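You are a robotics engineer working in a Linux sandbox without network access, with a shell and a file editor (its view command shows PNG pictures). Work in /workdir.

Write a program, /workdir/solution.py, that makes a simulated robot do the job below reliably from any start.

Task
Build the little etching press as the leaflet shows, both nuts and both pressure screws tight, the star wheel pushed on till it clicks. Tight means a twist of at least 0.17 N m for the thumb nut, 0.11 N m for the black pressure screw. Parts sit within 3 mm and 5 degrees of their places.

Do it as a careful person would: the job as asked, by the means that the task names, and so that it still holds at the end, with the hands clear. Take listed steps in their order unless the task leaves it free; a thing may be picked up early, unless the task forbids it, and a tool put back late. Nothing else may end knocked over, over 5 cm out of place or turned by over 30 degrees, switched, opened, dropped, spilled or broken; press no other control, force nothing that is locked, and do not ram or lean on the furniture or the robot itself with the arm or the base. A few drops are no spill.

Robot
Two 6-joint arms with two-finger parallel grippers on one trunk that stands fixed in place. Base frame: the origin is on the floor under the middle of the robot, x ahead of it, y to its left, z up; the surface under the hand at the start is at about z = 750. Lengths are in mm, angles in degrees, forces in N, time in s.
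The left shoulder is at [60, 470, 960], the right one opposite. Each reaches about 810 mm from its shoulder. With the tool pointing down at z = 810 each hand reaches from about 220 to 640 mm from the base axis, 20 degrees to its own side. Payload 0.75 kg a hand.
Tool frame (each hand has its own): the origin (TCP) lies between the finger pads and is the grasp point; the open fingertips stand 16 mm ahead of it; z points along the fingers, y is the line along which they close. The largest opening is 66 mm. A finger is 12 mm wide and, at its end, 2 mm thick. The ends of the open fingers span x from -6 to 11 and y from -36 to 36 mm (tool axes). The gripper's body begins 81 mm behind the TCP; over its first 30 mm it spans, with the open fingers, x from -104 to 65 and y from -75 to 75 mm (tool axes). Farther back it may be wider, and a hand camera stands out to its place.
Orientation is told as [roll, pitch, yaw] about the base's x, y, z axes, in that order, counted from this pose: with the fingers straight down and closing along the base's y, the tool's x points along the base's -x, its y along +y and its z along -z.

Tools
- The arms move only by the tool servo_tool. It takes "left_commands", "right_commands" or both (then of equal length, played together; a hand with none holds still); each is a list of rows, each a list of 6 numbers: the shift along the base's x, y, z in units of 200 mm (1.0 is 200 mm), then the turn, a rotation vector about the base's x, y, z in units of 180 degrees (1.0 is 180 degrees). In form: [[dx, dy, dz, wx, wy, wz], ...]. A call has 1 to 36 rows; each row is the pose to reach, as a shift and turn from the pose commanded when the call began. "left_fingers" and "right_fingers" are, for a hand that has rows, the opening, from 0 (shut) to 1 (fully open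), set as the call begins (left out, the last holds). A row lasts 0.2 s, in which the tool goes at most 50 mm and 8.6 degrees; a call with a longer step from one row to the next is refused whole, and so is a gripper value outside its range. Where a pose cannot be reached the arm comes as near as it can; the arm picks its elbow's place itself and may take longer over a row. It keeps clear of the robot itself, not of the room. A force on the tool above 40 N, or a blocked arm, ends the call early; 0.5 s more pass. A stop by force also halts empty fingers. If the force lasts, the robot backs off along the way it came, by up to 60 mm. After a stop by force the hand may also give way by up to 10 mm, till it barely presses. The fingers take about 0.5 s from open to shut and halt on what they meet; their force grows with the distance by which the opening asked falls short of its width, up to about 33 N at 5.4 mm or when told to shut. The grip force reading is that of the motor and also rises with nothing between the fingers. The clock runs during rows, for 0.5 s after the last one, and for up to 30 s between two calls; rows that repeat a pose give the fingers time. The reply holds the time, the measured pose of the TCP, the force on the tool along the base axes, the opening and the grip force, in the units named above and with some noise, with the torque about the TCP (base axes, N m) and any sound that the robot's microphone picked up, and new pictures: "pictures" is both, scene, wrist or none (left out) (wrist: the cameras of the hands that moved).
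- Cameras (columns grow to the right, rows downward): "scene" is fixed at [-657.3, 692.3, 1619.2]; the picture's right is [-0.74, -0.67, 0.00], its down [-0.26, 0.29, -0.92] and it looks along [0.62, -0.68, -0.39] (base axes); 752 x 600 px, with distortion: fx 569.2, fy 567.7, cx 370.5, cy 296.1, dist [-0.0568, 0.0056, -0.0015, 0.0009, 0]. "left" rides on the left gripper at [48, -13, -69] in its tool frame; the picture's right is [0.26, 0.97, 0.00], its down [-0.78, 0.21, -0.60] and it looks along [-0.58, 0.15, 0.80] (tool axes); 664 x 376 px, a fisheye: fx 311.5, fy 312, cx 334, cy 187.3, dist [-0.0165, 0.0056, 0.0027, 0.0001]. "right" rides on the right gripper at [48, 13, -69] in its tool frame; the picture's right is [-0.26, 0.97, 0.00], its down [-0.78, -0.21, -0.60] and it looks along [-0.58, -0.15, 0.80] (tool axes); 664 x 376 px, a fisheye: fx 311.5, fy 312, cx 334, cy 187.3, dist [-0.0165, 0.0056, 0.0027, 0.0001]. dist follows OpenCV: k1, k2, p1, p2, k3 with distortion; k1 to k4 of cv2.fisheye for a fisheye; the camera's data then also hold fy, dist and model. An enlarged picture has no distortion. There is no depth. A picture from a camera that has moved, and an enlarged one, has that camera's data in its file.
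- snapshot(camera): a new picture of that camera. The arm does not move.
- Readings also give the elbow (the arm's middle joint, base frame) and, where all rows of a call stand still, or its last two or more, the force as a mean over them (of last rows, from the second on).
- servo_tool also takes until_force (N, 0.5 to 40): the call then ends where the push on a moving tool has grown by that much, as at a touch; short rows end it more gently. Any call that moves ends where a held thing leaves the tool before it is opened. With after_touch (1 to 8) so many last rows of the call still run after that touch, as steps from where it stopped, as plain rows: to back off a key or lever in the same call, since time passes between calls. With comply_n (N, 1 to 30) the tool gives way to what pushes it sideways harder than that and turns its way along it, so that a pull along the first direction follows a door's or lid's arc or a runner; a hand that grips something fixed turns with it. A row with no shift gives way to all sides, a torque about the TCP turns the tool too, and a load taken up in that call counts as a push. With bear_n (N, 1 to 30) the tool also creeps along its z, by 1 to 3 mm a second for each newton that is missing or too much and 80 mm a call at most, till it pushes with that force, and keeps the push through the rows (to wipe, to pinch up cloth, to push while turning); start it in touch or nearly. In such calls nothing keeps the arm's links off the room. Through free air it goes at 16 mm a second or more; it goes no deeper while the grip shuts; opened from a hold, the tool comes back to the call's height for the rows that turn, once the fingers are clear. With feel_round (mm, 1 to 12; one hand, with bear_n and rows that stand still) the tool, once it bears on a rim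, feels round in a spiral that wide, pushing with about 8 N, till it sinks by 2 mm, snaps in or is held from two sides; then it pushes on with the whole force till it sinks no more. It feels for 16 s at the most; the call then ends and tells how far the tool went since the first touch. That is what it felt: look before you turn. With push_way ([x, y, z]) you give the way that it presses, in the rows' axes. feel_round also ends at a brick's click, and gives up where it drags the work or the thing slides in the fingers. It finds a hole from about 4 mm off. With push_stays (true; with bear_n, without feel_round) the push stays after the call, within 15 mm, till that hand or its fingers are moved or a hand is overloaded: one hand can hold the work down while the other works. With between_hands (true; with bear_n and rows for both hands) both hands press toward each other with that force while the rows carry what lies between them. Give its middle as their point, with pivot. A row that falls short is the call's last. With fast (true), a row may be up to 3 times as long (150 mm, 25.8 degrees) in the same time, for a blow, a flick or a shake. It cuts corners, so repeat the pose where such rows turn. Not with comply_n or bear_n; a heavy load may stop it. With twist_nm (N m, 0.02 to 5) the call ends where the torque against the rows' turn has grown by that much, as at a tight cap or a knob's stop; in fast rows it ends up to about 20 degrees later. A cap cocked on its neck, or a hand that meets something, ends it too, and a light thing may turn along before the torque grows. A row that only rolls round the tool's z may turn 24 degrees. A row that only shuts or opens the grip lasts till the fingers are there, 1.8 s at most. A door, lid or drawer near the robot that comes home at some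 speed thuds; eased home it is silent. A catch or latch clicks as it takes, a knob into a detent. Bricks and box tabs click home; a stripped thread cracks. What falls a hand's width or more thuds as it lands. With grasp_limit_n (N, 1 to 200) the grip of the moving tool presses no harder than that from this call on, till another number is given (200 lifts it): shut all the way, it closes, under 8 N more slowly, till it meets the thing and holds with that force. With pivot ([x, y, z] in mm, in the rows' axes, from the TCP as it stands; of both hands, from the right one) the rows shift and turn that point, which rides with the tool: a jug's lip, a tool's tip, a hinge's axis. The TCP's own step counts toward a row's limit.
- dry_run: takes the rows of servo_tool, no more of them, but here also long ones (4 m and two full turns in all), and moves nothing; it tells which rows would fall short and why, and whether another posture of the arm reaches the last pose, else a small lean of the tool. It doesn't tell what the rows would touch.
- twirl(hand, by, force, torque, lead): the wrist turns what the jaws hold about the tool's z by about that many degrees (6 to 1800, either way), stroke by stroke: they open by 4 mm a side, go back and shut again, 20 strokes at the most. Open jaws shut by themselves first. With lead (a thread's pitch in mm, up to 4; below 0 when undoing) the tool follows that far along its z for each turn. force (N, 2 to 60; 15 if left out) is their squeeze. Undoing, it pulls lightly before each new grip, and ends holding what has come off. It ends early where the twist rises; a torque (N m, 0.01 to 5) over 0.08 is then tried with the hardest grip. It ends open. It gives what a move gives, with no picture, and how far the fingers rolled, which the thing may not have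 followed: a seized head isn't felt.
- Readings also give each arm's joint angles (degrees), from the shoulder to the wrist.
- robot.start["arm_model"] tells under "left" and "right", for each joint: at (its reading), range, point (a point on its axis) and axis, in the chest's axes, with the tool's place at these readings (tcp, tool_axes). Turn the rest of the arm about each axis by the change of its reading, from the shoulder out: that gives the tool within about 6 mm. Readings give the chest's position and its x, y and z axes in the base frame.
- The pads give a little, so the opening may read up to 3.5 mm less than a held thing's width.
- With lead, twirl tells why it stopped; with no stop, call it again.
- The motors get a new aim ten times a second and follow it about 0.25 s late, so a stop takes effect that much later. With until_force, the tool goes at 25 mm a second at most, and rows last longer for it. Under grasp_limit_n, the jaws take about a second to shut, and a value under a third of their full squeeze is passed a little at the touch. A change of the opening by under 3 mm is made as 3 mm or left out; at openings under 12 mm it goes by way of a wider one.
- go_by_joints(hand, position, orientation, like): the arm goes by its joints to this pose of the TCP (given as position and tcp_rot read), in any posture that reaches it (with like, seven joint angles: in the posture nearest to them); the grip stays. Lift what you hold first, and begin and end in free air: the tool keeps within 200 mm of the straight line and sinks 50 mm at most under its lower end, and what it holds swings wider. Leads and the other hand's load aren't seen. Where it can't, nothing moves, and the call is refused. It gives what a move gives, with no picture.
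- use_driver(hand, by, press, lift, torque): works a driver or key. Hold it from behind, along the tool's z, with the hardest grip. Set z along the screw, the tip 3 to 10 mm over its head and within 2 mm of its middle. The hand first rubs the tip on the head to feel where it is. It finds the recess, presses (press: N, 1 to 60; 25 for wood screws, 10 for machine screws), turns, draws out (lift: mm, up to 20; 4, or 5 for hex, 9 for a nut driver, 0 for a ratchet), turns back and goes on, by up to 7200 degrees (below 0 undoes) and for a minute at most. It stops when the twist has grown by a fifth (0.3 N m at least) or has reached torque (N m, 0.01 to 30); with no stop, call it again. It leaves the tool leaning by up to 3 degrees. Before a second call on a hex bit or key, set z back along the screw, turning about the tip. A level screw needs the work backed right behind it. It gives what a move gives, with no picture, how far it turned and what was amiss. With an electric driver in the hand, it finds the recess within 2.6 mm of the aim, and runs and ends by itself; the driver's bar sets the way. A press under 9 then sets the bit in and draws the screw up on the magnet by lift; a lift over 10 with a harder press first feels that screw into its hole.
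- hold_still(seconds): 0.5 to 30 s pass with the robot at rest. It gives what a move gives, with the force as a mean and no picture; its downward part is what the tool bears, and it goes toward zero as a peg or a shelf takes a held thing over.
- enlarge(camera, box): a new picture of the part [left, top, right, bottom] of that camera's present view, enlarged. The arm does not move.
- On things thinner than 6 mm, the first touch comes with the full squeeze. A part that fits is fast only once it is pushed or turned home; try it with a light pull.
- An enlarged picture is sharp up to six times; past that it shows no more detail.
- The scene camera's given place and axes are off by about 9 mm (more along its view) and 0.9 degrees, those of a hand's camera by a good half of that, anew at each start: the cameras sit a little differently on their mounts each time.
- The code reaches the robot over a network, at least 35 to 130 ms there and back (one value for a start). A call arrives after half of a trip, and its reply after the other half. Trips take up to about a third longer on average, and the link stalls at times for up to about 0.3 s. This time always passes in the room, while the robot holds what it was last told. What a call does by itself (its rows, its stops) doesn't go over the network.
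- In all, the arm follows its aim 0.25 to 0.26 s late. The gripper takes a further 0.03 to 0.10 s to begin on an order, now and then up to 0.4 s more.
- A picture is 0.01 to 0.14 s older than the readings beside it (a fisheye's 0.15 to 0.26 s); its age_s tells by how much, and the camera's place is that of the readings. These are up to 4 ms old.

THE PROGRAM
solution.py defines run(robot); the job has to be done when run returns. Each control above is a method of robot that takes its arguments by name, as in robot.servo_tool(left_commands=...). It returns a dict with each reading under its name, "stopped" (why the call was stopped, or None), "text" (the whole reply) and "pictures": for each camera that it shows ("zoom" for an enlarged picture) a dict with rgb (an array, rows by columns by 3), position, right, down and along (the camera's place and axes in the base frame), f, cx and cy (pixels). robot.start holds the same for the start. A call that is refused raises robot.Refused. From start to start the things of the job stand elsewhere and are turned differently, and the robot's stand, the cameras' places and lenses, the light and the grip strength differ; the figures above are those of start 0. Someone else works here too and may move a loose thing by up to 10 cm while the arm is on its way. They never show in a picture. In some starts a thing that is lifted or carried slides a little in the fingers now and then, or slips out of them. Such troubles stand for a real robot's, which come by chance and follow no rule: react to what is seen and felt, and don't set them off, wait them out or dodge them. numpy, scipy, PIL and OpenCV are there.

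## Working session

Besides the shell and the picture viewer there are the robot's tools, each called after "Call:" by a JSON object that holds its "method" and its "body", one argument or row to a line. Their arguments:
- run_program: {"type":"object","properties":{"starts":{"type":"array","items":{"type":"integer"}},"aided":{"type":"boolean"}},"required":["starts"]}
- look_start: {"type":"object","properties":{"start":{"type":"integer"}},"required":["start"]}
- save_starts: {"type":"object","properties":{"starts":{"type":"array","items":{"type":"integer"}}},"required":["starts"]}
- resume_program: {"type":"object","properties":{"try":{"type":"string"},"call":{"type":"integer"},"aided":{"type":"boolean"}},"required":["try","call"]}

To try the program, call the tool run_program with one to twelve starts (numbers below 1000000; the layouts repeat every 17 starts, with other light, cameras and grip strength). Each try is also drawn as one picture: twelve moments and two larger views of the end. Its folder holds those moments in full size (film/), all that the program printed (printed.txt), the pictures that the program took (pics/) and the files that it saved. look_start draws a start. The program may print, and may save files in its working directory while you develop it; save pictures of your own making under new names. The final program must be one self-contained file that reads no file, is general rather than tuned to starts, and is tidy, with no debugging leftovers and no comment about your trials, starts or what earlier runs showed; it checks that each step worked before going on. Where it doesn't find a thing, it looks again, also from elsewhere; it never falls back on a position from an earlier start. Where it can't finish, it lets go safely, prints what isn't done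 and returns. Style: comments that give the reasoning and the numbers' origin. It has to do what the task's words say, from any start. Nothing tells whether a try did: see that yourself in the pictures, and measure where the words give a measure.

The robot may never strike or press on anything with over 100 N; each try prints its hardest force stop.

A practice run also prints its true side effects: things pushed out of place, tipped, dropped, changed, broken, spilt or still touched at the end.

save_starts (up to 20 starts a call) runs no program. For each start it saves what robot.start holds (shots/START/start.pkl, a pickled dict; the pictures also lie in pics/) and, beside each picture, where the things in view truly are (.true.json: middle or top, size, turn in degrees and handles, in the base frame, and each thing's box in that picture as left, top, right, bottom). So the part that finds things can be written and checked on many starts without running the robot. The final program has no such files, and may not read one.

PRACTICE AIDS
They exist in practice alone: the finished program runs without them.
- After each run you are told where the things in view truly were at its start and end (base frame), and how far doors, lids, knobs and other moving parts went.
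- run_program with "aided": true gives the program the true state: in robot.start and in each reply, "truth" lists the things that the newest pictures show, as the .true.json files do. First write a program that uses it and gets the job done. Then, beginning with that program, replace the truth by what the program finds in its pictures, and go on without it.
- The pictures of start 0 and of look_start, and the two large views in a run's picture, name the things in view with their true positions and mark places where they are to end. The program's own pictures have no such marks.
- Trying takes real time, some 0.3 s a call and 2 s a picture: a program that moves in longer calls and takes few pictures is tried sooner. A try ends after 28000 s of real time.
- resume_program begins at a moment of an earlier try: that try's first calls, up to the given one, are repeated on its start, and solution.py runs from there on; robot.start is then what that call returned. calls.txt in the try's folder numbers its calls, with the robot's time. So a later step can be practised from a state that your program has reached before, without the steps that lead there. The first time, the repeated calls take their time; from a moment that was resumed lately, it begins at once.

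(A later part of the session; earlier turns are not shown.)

View /tmp/m.png

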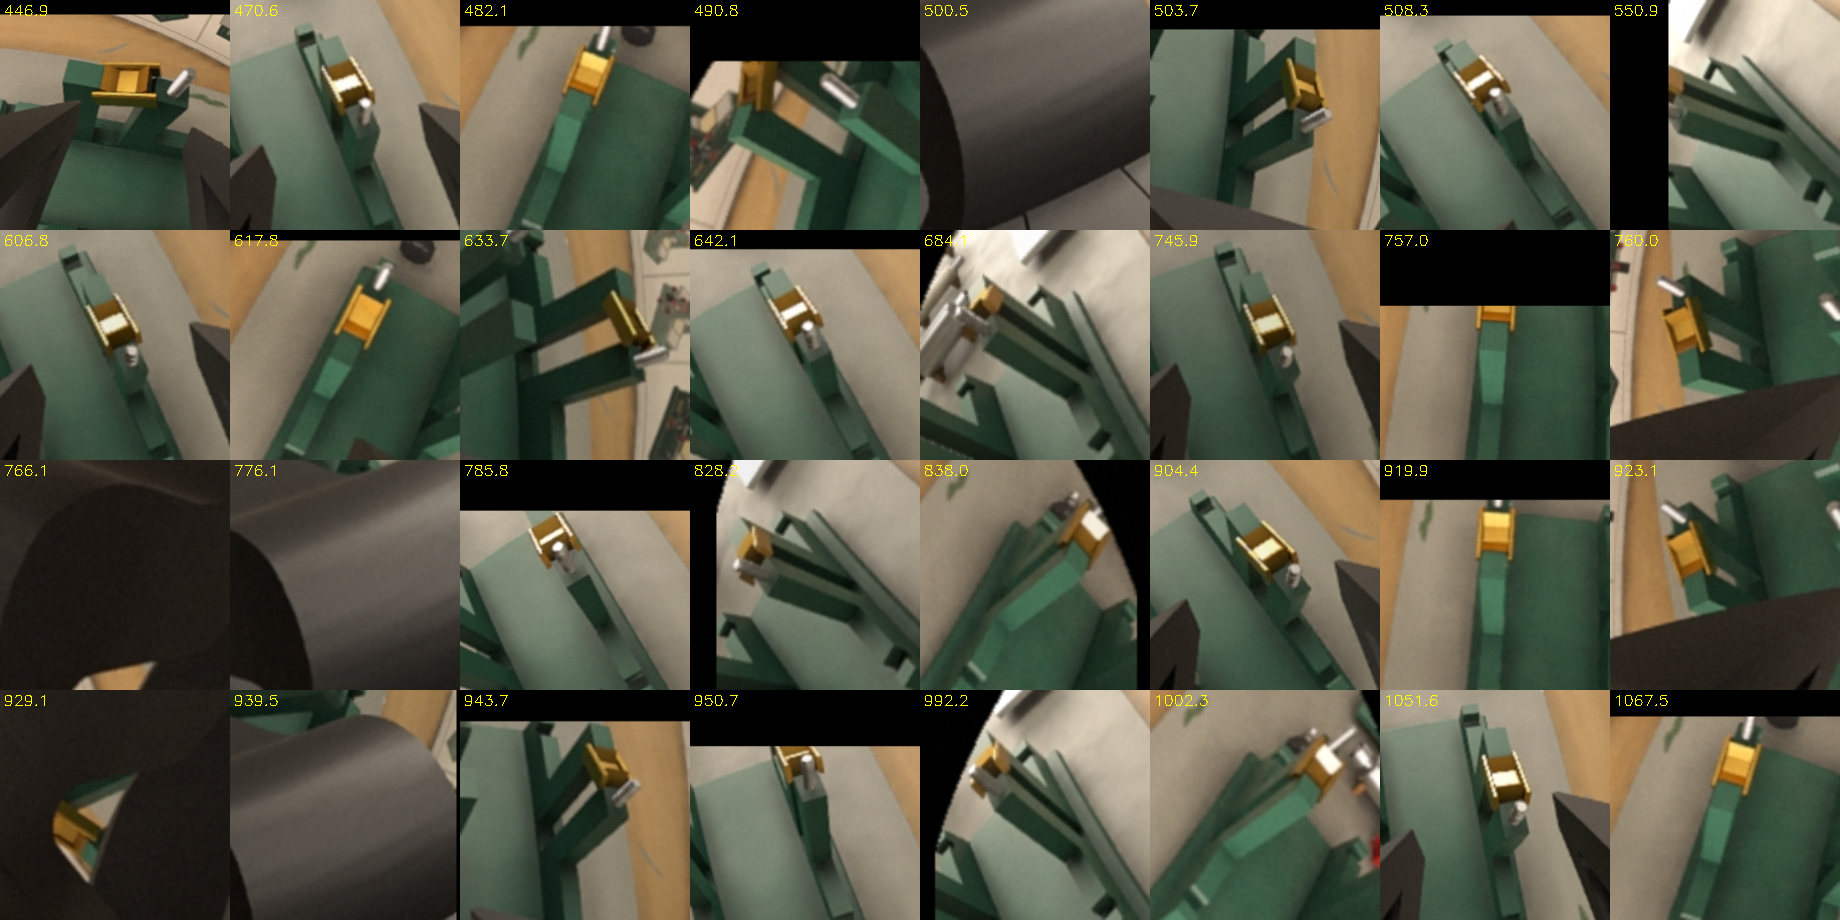

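```bash
cd /workdir; wc -l src/*; cat src/80_handling.py
```

```text
    14 src/00_doc.py
    11 src/05_dev.py
   191 src/10_geometry.py
   245 src/20_pictures.py
   239 src/30_models.py
   287 src/40_arm.py
   174 src/50_site.py
    84 src/55_bearings.py
   310 src/60_search.py
   160 src/70_plan.py
   349 src/80_handling.py
   132 src/85_threads.py
   169 src/87_star.py
   219 src/90_job.py
  2584 total


# ---------------------------------------------------------------------------------------------
# Taking and putting.
# ---------------------------------------------------------------------------------------------
def misfit(kind, T, goal):
    """How far the part at T is from the goal, in mm and degrees, whichever way round it lies."""
    turned = length(as_step(inv(goal @ kind.alike) @ T)[:, 3:]).min()
    if kind.round:
        turned = angle((goal @ kind.alike)[:, :3, 2], T[:3, 2]).min()
    return length(at(T, kind.shape.middle) - at(goal, kind.shape.middle)), turned


def locate(bench, arm, part, doubt):
    """Looks at a lying part from where the hand is, and corrects its pose. False if it is not there."""
    kind = part.kind
    picture = arm.look(kind.shape, part.T)
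    blockers = bench.blockers(part, picture.camera[:3, 3])
    doubts, starts = doubt * np.array([1, 1, 1, 1, 1, 1.5]), [(part.T, span) for span in (1, doubt, 2 * doubt)]
    if part.level:      # little of it shows, and a fit that is free to rise catches on the wrong edges
        part.T, doubts = levelled(part.T, part.level), [3, 10, .3, .1, .1, 2]
        starts = [(part.T @ pose(shift), 2) for shift in grid([-5, -2.5, 0, 2.5, 5], range(-12, 13, 4), [0])]
    fits = [Fit(kind.shape, T, picture, doubts, span, blockers, part.T) for T, span in starts]
    fits.append(polish(kind.shape, max(fits, key=lambda fit: fit.score), picture, doubts, blockers, part.T))
    if fits[-1].score < (.72 if kind in (SHORT, TALL) else .62) and doubt > 2 and not part.seated:
        again = bench.match(kind, part.middle(), picture, 15)
        fits += [again.fit] if again else []
    fit = max(fits, key=lambda fit: fit.score)
    if kind is NUT:
        fit = tipped(kind.shape, fit, picture, blockers)
    if kind in (BED, FELT) and not part.level and end_score(kind.shape, fit) < .3:
        fit = lengthwise(kind.shape, fit, picture, blockers)
    fits.append(fit)  # DEV
    note('  locate', kind.name, [round(float(f.score), 2) for f in fits[-5:]], fit.weakest, fit.count, 'moved', as_step(inv(part.T) @ fit.T), 'at', at(fit.T, kind.shape.middle), truth(arm, kind, fit.T))  # DEV
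    keep(picture, kind.shape, fit.T, 'locate', blockers, part.T)  # DEV
    if fit.score < kind.sure - .08 or fit.count < 30:
        return False
    part.T, part.fit = fit.T, fit
    return True


def unhidden(bench, part, eye):
    """The share of the part's edges that nothing hides from the eye."""
    P = at(part.T, part.kind.shape.sketch(at(inv(part.T), eye))[0])
    hidden = [shape.hides(at(inv(T), P), at(inv(T), eye)) for shape, T in bench.blockers(part, eye)]
    return 1 - np.any([np.zeros(len(P)), *hidden], 0).mean()


def view(bench, arm, part, tried=()):
    """Takes the hand to where it sees much of the part, away from the places already tried."""
    site = bench.site()
    q = views(bench.use(arm), site, part.middle(), np.array([110, 190]) + part.kind.shape.radius, 25)[:80]
    costs = [3 * any(length(eye - other) < 70 for other in tried) - 15 * unhidden(bench, part, eye)
             for eye in arm.camera(q)[:, :3, 3]]
    return travel_to_best(arm, site, q, np.array(costs))


def find_again(bench, arm, part):
    """Locates a part from where the hand is, or else from two places that show more of it."""
    tried = []
    while not locate(bench, arm, part, 4 if tried else 2):
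        tried.append(arm.camera()[:3, 3])
        if len(tried) > 2 or not view(bench, arm, part, tried):
            return False
    return True


def inspect(bench, arm):
    """Finds how the part sits in the hand. The pads centre it and square it; it may slide or swing between them."""
    part, shape = arm.held, arm.held.kind.shape
    if arm.width < part.width - 6:
        raise Trouble(f'the {part.kind.name} has left the hand')
    picture = arm.look(shape, arm.tool() @ part.grip)
    tool = arm.tool(picture.q)
    part.T = tool @ part.grip
    blockers, doubt, fits = bench.blockers(part, picture.camera[:3, 3]), [3, 1, 3, 2.5, 7, 2.5], []
    for slips in ([(0, 0, 0)], grid([-4, 0, 4], [-4, 0, 4], [-24, -12, 0, 12, 24])):
        for x, z, swing in slips:
            T = tool @ pose((x, 0, z + 10)) @ turn(Y, swing) @ pose(-10 * Z) @ part.grip
            fits += [Fit(shape, T, picture, doubt, span, blockers, part.T, tool) for span in (.7, 2.5)]
        fit = max(fits, key=lambda fit: fit.score)
        fit = polish(shape, fit, picture, doubt, blockers, fit.T, tool)
        if part.kind is NUT:
            fit = tipped(shape, fit, picture, blockers)
        fits.append(fit)
        if fit.score > part.kind.sure + .08:
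            break
    note('  inspect', part.kind.name, len(fits), fit.score, fit.count, 'slid', as_step(inv(tool) @ fit.T @ inv(part.grip)), 'w', arm.width, 'at', at(fit.T, shape.middle), truth(arm, part.kind, fit.T))  # DEV
    keep(picture, shape, fit.T, 'inspect', blockers, part.T)  # DEV
    if fit.score < .4:
        raise Trouble(f'the {part.kind.name} cannot be made out in the hand')
    part.T, part.grip = fit.T, inv(tool) @ fit.T


def let_go(arm, width):
    """Opens a little and draws the hand back along its own axis, as far as the arm reaches."""
    arm.set_fingers(min(width + SPARE, OPEN))
    if arm.held:
        arm.held.grip = None
    arm.held, arm.load, arm.bias = None, 0., arm.bias * .5
    line = arm.tool() @ pose(-np.outer(np.arange(5, BACK + 1, 5), Z))
    q = arm.joints(line)
    line = line[np.cumprod(reachable(q, 4) & (abs(np.diff([arm.q, *q], axis=0)).max(1) < 30)) > 0]
    if len(line):
        arm.trace(line, rest=4, learn=0)


def shut_at(arm, T, width):
    """Brings the fingertips to within 2 mm of their place, if a few tries do, and shuts them on a thing."""
    for tries in range(8):
        arm.glide(T, 4, learn=.4 if tries < 2 else .2)
        miss = length(at(arm.tool(), FINGERTIP) - at(T, FINGERTIP))
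        note('  at', as_step(inv(T) @ arm.tool()))  # DEV
        if miss < 2 + .3 * tries:
            break
    if miss > 4.5:
        let_go(arm, arm.opening - SPARE)
        raise Trouble('the fingers do not get to their place')
    arm.set_fingers(0)
    arm.opening = width
    note('  shut', arm.width, width, arm.reply[arm.name + '_grasp_force'], as_step(inv(T) @ arm.tool()))  # DEV
    if not -5 < arm.width - width < 2.5:        # the pads give by up to 3.5 mm
        let_go(arm, max(width, arm.width))
        raise Trouble('the fingers have not shut squarely on the part')


def grasp(bench, arm, part, grip, width):
    """Comes to the part along the tool's axis, looking twice on the way, and shuts the fingers on it."""
    kind, site, planned = part.kind, bench.site(), part.T
    bench.use(arm).set_fingers(min(width + SPARE, OPEN), grasp_limit_n=kind.squeeze)

    def short_of(back):
        return part.T @ grip @ pose(-back * Z)

    for back in (2 * BACK, BACK):
        line = arm.joints(np.array([short_of(b) for b in (BACK, back)]))
        if reachable(line).all() and np.ptp(line, axis=0).max() < 70 and site.clears(arm, line, False).all() \
                and travel(arm, site, line[-1], [arm.joints(short_of(0))]):
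            break
    else:
        raise Trouble(f'there is no way to the {kind.name}')
    for back, doubt in ((20, 4), (7, 1.5)):
        if not locate(bench, arm, part, doubt):
            if not find_again(bench, arm, part):
                bench.lose(part)
            raise Trouble(f'the {kind.name} is not where it was')
        if length(as_step(inv(planned @ grip) @ part.T @ grip)) > 14:
            raise Trouble(f'the {kind.name} lies otherwise than was planned for')
        arm.glide(short_of(back), 8, rest=4)
        note('  near', back, as_step(inv(short_of(back)) @ arm.tool()))  # DEV
    shut_at(arm, short_of(0), width)
    if part.untouched and kind.raised:
        bench.fixtures.append((kind.stand, part.T))
    slid = as_step(inv(arm.tool()) @ part.T @ grip) * [1, 0, 1, 0, 1, 0]      # the pads take out the rest
    part.grip, part.width, part.untouched, arm.held = step(slid) @ inv(grip), width, False, part


def take(bench, arm, part, grip, width):
    grasp(bench, arm, part, grip, width)
    arm.load, part.seated, part.level = part.kind.weight, False, None
    for rise in (min(part.entry + 14, 30), part.entry - 16):     # the first is too short to lift the frame with it
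        if rise > 0:
            lifted = pose(rise * Z) @ arm.tool()
            arm.glide(lifted, rest=4)
            note('  lifted', rise, (lifted - arm.tool())[:3, 3])  # DEV
            if (lifted - arm.tool())[2, 3] > 17:
                arm.load = 0.
                arm.glide(arm.tool(), learn=0)
                let_go(arm, width)
                raise Trouble(f'the {part.kind.name} is stuck')
    inspect(bench, arm)


def line_up(bench, arm, plan):
    """Brings the held part before its place. Gives the places, the part's goal and its entry there."""
    part = arm.held
    for _ in range(4):
        places, i, tool = plan.putting(arm)
        bench.trying = arm, tool
        goal = tool @ part.grip
        if not travel(arm, plan.site, arm.joints(pose(places.out[i]) @ tool)):
            raise Trouble(f'there is no way to bring the {part.kind.name}')
        inspect(bench, arm)
        if places.home is not None:
            before = bench.frame
            if not bench.track_frame(arm):
                continue
            places, goal = places.on(bench.frame @ inv(before)), bench.frame @ inv(before) @ goal
        if length(as_step(inv(tool) @ goal @ inv(part.grip))) < 4:
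            return places, goal, length(places.out[i]) - 14
    raise Trouble(f'the {part.kind.name} keeps sliding in the fingers')


def gap(arm, goal, way):
    """How far the held part still has to go along the way."""
    middle = arm.held.kind.shape.middle
    return (at(arm.tool() @ arm.held.grip, middle) - at(goal, middle)) @ way


def feel_round(arm, goal, out, way):
    """With the part resting on a rim, aims it `out` mm from its goal and winds it round that line, by
    up to 2.5 mm and 1.2 degrees. The soft joints make the push a few newtons."""
    phase = np.linspace(0, 1, 32)
    size, u = np.minimum(1, np.minimum(1.5 * phase, 8 * (1 - phase))), unit(np.cross(way, Y))
    shifts = 2.5 * size[:, None] * at(turn(way, 1080 * phase), u)
    places = pose(goal[:3, 3] + out * way + shifts) @ turn(way, 1.2 * size * np.sin(47 * phase)) @ pose(R=goal[:3, :3])
    arm.trace(places @ inv(arm.held.grip), learn=0)


def bring(arm, goal, out, way, learn=0., **options):
    """Moves the held part to `out` mm from its goal."""
    arm.glide(pose(out * way) @ goal @ inv(arm.held.grip), 5, learn=learn, **options)
    note('    in', out, at(arm.tool() @ arm.held.grip, arm.held.kind.shape.middle) - at(goal, arm.held.kind.shape.middle) - out * way, as_step(arm.tool() @ arm.held.grip @ inv(goal))[3:], np.array(arm.reply[arm.name + '_wrist_force']))  # DEV


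def astray(arm, goal, way):
    """By how many mm and degrees the held part is off the line to its goal."""
    T, middle = arm.tool() @ arm.held.grip, arm.held.kind.shape.middle
    return length(np.cross(at(T, middle) - at(goal, middle), way)), length(as_step(inv(goal) @ T)[3:])


def come_near(arm, goal, entry, way):
    """The joints' play leaves each move a little off, so the part nears the mouth in short moves that
    take out what the last one missed."""
    for n, out in enumerate((9, 6, 3.5, 3.5, 3.5, 3.5, 3.5)):
        bring(arm, goal, entry + out, way, .5 if n < 3 else .3)
        if n > 1 and np.less(astray(arm, goal, way), (1.3 + .15 * n, 1.2)).all():
            return
    if not np.less(astray(arm, goal, way), (3, 2)).all():
        raise Trouble(f'the {arm.held.kind.name} cannot be lined up')


def settle(arm, goal):
    """For a part that nothing guides: each move misses by a millimetre or two, so it moves till one does not."""
    for within in np.linspace(.7, 1.4, 14):
        miss = as_step(inv(goal) @ arm.tool() @ arm.held.grip)
        if length(miss[:2]) < within and abs(miss[5]) < within + .2:
            break
        bring(arm, goal, 0, Z, .25)


def insert(arm, goal, entry, way, leeway):
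    """Moves the held part along the way, to within leeway of its goal."""
    come_near(arm, goal, entry, way)
    for out in [*np.arange(entry - 7, 4, -22), .3]:
        bring(arm, goal, out, way, .3 * (1 < out < entry - 20))
        for lead in (1, 3):
            if gap(arm, goal, way) > out + min(leeway, 2.5):
                bring(arm, goal, out - lead, way)
        for _ in range(2):
            if gap(arm, goal, way) > out + leeway:
                feel_round(arm, goal, gap(arm, goal, way) - 6, way)
                note('    felt round', gap(arm, goal, way))  # DEV
                bring(arm, goal, out - 1, way)
        if gap(arm, goal, way) > out + leeway:
            raise Trouble(f'the {arm.held.kind.name} does not go in')


def sits(bench, part, home, within):
    """Whether the part is within so many mm and degrees of its home in the frame. Nothing can sit lower
    than its seat, so up to 2 mm of that count as the picture's error."""
    goal = bench.frame @ home
    low = np.clip((at(goal, part.kind.shape.middle) - part.middle())[2], 0, 2)
    note('  seated', *misfit(part.kind, pose(low * Z) @ part.T, goal))  # DEV
    return np.less(misfit(part.kind, pose(low * Z) @ part.T, goal), within).all()


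def put(bench, arm, places, goal, entry):
    """Puts the held part down there. True if that is its seat and it is seen to sit there."""
    part = arm.held
    leeway = 7 if places.home is None else min(4, entry - 2)
    try:
        insert(arm, goal, entry, places.way, leeway)
        inspect(bench, arm)
        if gap(arm, goal, places.way) > leeway + 1.5:
            raise Trouble(f'the {part.kind.name} has slid in the fingers instead of going in')
        if part.kind is FELT:
            settle(arm, goal)
    except Trouble:
        bring(arm, goal, entry + 14, places.way, rest=4)
        raise
    let_go(arm, part.width)
    part.T, part.entry = goal, entry
    if places.home is not None:
        alike, home = places.home @ part.kind.alike, inv(bench.frame) @ places.home
        part.T, part.seated = alike[length(as_step(inv(alike) @ goal)[:, 3:]).argmin()], True
        part.entry += goal[2, 3] - part.T[2, 3]
        bench.track_frame(arm)
    if not find_again(bench, arm, part):
        part.seated = False
        bench.lose(part)
        raise Trouble(f'the {part.kind.name} is not where it was put')
    if part.seated and not sits(bench, part, home, places.within):     # a second look, from elsewhere
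        part.seated = view(bench, arm, part, [arm.camera()[:3, 3]]) and bench.track_frame(arm) \
            and locate(bench, arm, part, 2) and sits(bench, part, home, places.within)
    return part.seated


def recover(bench):
    """After trouble: notes what has left a hand."""
    for arm in [arm for arm in bench.arms if arm.held]:
        with suppress(Trouble):
            arm.call('hold_still', seconds=.5)
            if arm.width < arm.held.width - 6:
                arm.held.T = arm.tool() @ arm.held.grip
                bench.lose(arm.held)
                bench.tumbled.add(arm.held.kind)
                arm.held, arm.load = None, 0.
                arm.set_fingers(20)
    if bench.trying:
        bench.failures.append(bench.trying)
    bench.trying = None


def install(bench, kind, seats, shelves=(), finish=put, part=None, tries=20, rescue=Bench.lose):
    """Gets a part of that kind into one of the seats, by as many moves and tries as it takes. Once it
    has begun with a part it keeps to that one, which may be in the seat's way. Without seats, the given
    part is only put aside. Where no grip serves, `rescue` is called; by default it is looked for anew."""
    grip = None
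    for n in range(tries):
        if not seats and part not in bench.parts:
            break
        try:
            arm = next((arm for arm in bench.arms if arm.held), None)
            keep_to = part in bench.parts and not (seats and part.untouched)
            parts = [arm.held] if arm else [part] if keep_to else bench.loose(kind)
            plans = [Plan(bench, part, seats, shelves) for part in parts]
            plan, part = plans[0], parts[0]
            if not arm:
                (cost, arm, grip, width), plan = min(((p.taking(), p) for p in plans), key=lambda pair: pair[0][0])
                part = plan.part
                if not np.isfinite(cost):
                    bench.cramped.add(kind)
                    bench.weed(part)
                    rescue(bench, part)
                    raise Trouble(f'no grip gets the {kind.name} to its seat')
                bench.trying = arm, part.T @ grip
                note('take', arm.name, kind.name, 'lean', angle((part.T @ grip)[:3, 2], -Z), 't', arm.reply['t'])  # DEV
                take(bench, arm, part, grip, width)
            places, goal, entry = line_up(bench, arm, plan)
            if (put if places.home is None else finish)(bench, arm, places, goal, entry) or not seats:
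                return part
            if places.home is None and grip is not None:
                part.letdowns.append((arm, grip))
        except Trouble:
            recover(bench)
            if seats and part and part.untouched and n % 4 == 3:        # it may be a false sight
                bench.lose(part)
    raise Trouble(f'the {kind.name} is not in place')
```

```bash
cd /workdir; cat src/70_plan.py
```

```text
# ---------------------------------------------------------------------------------------------
# Choosing arm and grip. Where no single grip serves both to take a part and to seat it, the part
# is put down on the way, turned over or nearer to the other arm, and taken anew.
# ---------------------------------------------------------------------------------------------
BACK = 30.      # the open hand comes and goes along its own axis from this far
SPARE = 10.     # and opens this much wider than the part
LEG = 5.        # the cost of one more putting down and taking up, in the units of strain()


class Places:
    """Poses at which a part may be taken or let go, with a cost for each. It comes and goes along
    `way`, and is free of everything `entry` mm out. For a seat, `home` is where it is to end, `within`
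    so many mm and degrees; it may take a `push` (N) to get there."""

    def __init__(self, poses, entry=12., costs=0., way=Z, home=None, within=(2.6, 4), push=0):
        self.poses, self.way, self.home, self.within, self.push = np.reshape(poses, (-1, 4, 4)), way, home, within, push
        self.out = np.outer(np.broadcast_to(entry, len(self.poses)) + 14, way)
        self.costs = np.broadcast_to(costs, len(self.poses))

    def on(self, T):
        """These seats, with the frame at T."""
        return Places(T @ self.poses, length(self.out) - 14, self.costs, T[:3, :3] @ self.way, T @ self.home,
                      self.within, self.push)


def rate(bench, arm, site, alike, places, grips, widths, graze=0, slack=0):
    """By place and grip (a tool pose in the part's axes): the cost, and the tool's pose. The weights are
    a matter of judgement: a cost of 1 is a lean of 60 degrees, or a joint near its end. As a last
    resort the hand may come `graze` mm lower than its margins allow."""
    tools = places.poses[:, None, None] @ alike @ grips[:, None]
    lean, tilt = angle(tools[..., :3, 2], -Z), abs(angle(tools[..., :3, 1], Z) - 90)
    cost = (lean / 60) ** 2 + (tilt / (25 if places.home is None else 45)) ** 2 + places.costs[:, None, None]
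    cost += np.maximum(0, -tools[..., 2, 0]) ** 2       # a camera under the hand sees little of the place
    index = np.argwhere((lean < 88) & (tilt < 58))
    i, j, k = index.T
    T, sums = tools[i, j, k], cost[i, j, k]
    q = arm.joints(T)
    sums += strain(q)
    if places.push:     # the posture that gives way least can push hardest
        sums += .35 * length((forward(q + arm.yielding(q, -places.push * places.way)) - forward(q))[:, :3, 3])
    for out, back in ((1, 0), (.5, 0), (0, BACK)):
        ok = np.isfinite(sums)
        other = arm.joints(pose(out * places.out[i[ok]]) @ T[ok] @ pose(-back * Z))
        sums[ok] += np.where(abs(other - q[ok]).max(-1) < 70, .3 * strain(other), np.inf)
    for width in np.unique(widths):
        for back, spare in ((0, SPARE), (0, 0), (8, SPARE), (18, SPARE), (BACK, SPARE)):
            ok = np.isfinite(sums) & (widths[j] == width)
            room = site.room(arm, T[ok] @ pose(-back * Z), min(width + spare, OPEN), least=-graze, slack=slack)
            sums[ok] += np.where(room > -graze, .3 * (room < 1.5) + 20 * (room <= 0), np.inf)
    for culprit, failed in bench.failures:
        if culprit is arm:
            apart = length(T[:, :3, 3] - failed[:3, 3]) / 40 + length(T[:, :3, :3] - failed[:3, :3]).sum(-1)
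            sums += 4 * np.exp(-apart ** 2)
    cost[:] = np.inf
    cost[i, j, k] = sums
    i, j = np.indices(cost.shape[:2])
    return cost.min(2), tools[i, j, cost.argmin(2)]


def free_poses(site, kind, middle):
    """Poses in which the part could be put down on the board: for each way of lying some roomy spots,
    those near the middle between the arms first."""
    to_things = cv2.distanceTransform((site.heights <= BOARD_TOP).astype(np.uint8), cv2.DIST_L2, 3)
    to_edge = cv2.distanceTransform((site.heights > TABLE_TOP).astype(np.uint8), cv2.DIST_L2, 3)
    gaps = np.minimum(np.minimum(to_things, 3 * to_edge - 10), 45)
    spots, poses = np.array(grid(range(*BOARD[:2], 10), range(*BOARD[2:], 10), [BOARD_TOP])), []
    for T in kind.lying(30 if kind.shape.radius < 50 else 15, steady=True):
        outline = at(T, kind.shape.sketch(at(inv(T), 500 * Z))[0])[:, :2]
        P = spots[:, None, :2] + np.vstack([outline, outline[::2] / 2]) - site.CORNER
        room = gaps[tuple(P.astype(int).T)].min(0)
        merit = np.where(room > 9, room - length(spots - middle) / 12, -np.inf)
        for _ in range(9):
            if np.isfinite(merit.max()):
                poses.append(pose(spots[merit.argmax()]) @ T)
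                merit[length(spots - poses[-1][:3, 3]) < 70] = -np.inf
    return poses


class Plan:
    """The cheapest way for a part to one of the seats, with at most two stops; without seats, to any stop."""

    def __init__(self, bench, part, seats, shelves=()):
        self.bench, self.part, self.site = bench, part, bench.site(part)
        self.seats, self.shelves, self.stops = seats, shelves, None
        if seats:
            self.finish = np.vstack([self.table(seat.on(bench.frame)) for seat in seats]).min(0)
            for arm, grip in part.letdowns:     # so that the next try differs, by 3 mm or 5 degrees
                apart = length(as_step(inv(part.kind.alike @ grip)[:, None] @ part.kind.grips) / [3, 3, 3, 5, 5, 5])
                self.finish[bench.arms.index(arm)] += LEG * np.exp(-apart.min(0) ** 2)
        else:
            self.add_stops()

    def table(self, places, graze=0):
        """The costs by place, arm and grip."""
        kind = self.part.kind
        return np.stack([rate(self.bench, arm, self.site, kind.alike, places, kind.grips, kind.widths, graze)[0]
                         for arm in self.bench.arms], 1) + kind.risks

    def add_stops(self):
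        """Works out what the rest of the way costs from each stop, and by each arm and grip."""
        kind = self.part.kind
        middle = sum(arm.told_foot[:3, 3] for arm in self.bench.arms) / 2 * [0, 1, 0] - 100 * X
        poses = free_poses(self.site, kind, middle)
        # A round part on its side may roll away: a roller far, a nut or screw in a small circle.
        rolls = [kind.round * (abs(T[2, 2]) < .5) * ((5 if kind.raised else 1.5) + 2 * near_edge(T[:3, 3], 50))
                 for T in poses]
        rolls += [0] * len(self.shelves)
        poses, rest = np.array([*poses, *self.shelves]), np.array(rolls)
        tables = np.vstack([self.table(Places(some)) for some in np.array_split(poses, len(poses) // 40 + 1)])
        if not self.seats:
            self.finish = (tables + rest[:, None, None]).min(0)
        self.onward = self.finish
        for _ in range(2 if self.seats else 0):
            rest = LEG + np.array(rolls) + (tables + self.onward).min((1, 2))
            self.onward = np.minimum(self.finish, (tables + rest[:, None, None]).min(0))
        self.stops = Places(poses, costs=np.minimum(rest, 99))      # a useless stop still frees the hand

    def taking(self):
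        """The cost, the arm to take the part with, the tool's pose in the part's axes, the width there."""
        kind, here = self.part.kind, Places(self.part.T, self.part.entry)
        graze = 3 * (kind in self.bench.tumbled | self.bench.cramped)
        first = self.table(here, graze)[0]
        costs = first + self.finish
        if self.seats and not costs.min() < first.min() + self.finish.min() + LEG:
            self.add_stops()
            costs = first + self.onward
        note('plan', kind.name, self.part.middle(), 'take', first.min(1), 'finish', self.finish.min(1), 'direct', (first + self.finish).min(1), 'best', costs.min(1))  # DEV
        i, j = np.unravel_index(costs.argmin(), costs.shape)
        arm = self.bench.arms[i]
        tool = rate(self.bench, arm, self.site, kind.alike, here, kind.grips[[j]], kind.widths[[j]], graze)[1][0, 0]
        return costs.min(), arm, inv(self.part.T) @ tool, kind.widths[j]

    def putting(self, arm):
        """Where to put the part, as it really sits in the hand: the places, which of them, the tool's pose.
        The pads centre the part, so where it is seen to one side, the fingers truly are there too."""
        part = self.part
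        aside = pose(at(part.grip, part.kind.shape.middle) * Y)

        def best(places, slack=0):
            grips, widths = (inv(part.grip) @ aside)[None], np.r_[part.width]
            costs, tools = rate(self.bench, arm, self.site, part.kind.alike, places, grips, widths, slack=slack)
            return costs.min(), places, costs.argmin(), tools[costs.argmin(), 0] @ inv(aside)

        self.site = self.bench.site(part)
        for slack in (0, 1):        # no grip comes out just as planned, so it may need a millimetre of the margins
            options = [best(seat.on(self.bench.frame), slack) for seat in self.seats]
            if any(np.isfinite(option[0]) for option in options):
                break
        if self.stops is None and all(option[0] >= self.finish.min() + 2 * LEG for option in options):
            self.add_stops()
        for fall in (0, 3, 7, 12) if self.stops else ():       # a part that has swung may have to fall the last bit
            if not fall or all(np.isinf(option[0]) for option in options):
                options.append(best(Places(pose(fall * Z) @ self.stops.poses, costs=self.stops.costs)))
        cost, places, i, tool = min(options, key=lambda option: option[0])
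        note('put', [round(float(o[0]), 1) for o in options], places.home is not None, places.poses[i][:3, 3], 'lean', angle(tool[:3, 2], -Z))  # DEV
        if not np.isfinite(cost):
            raise Trouble(f'there is no place for the {part.kind.name} as it is held')
        return places, i, tool
```

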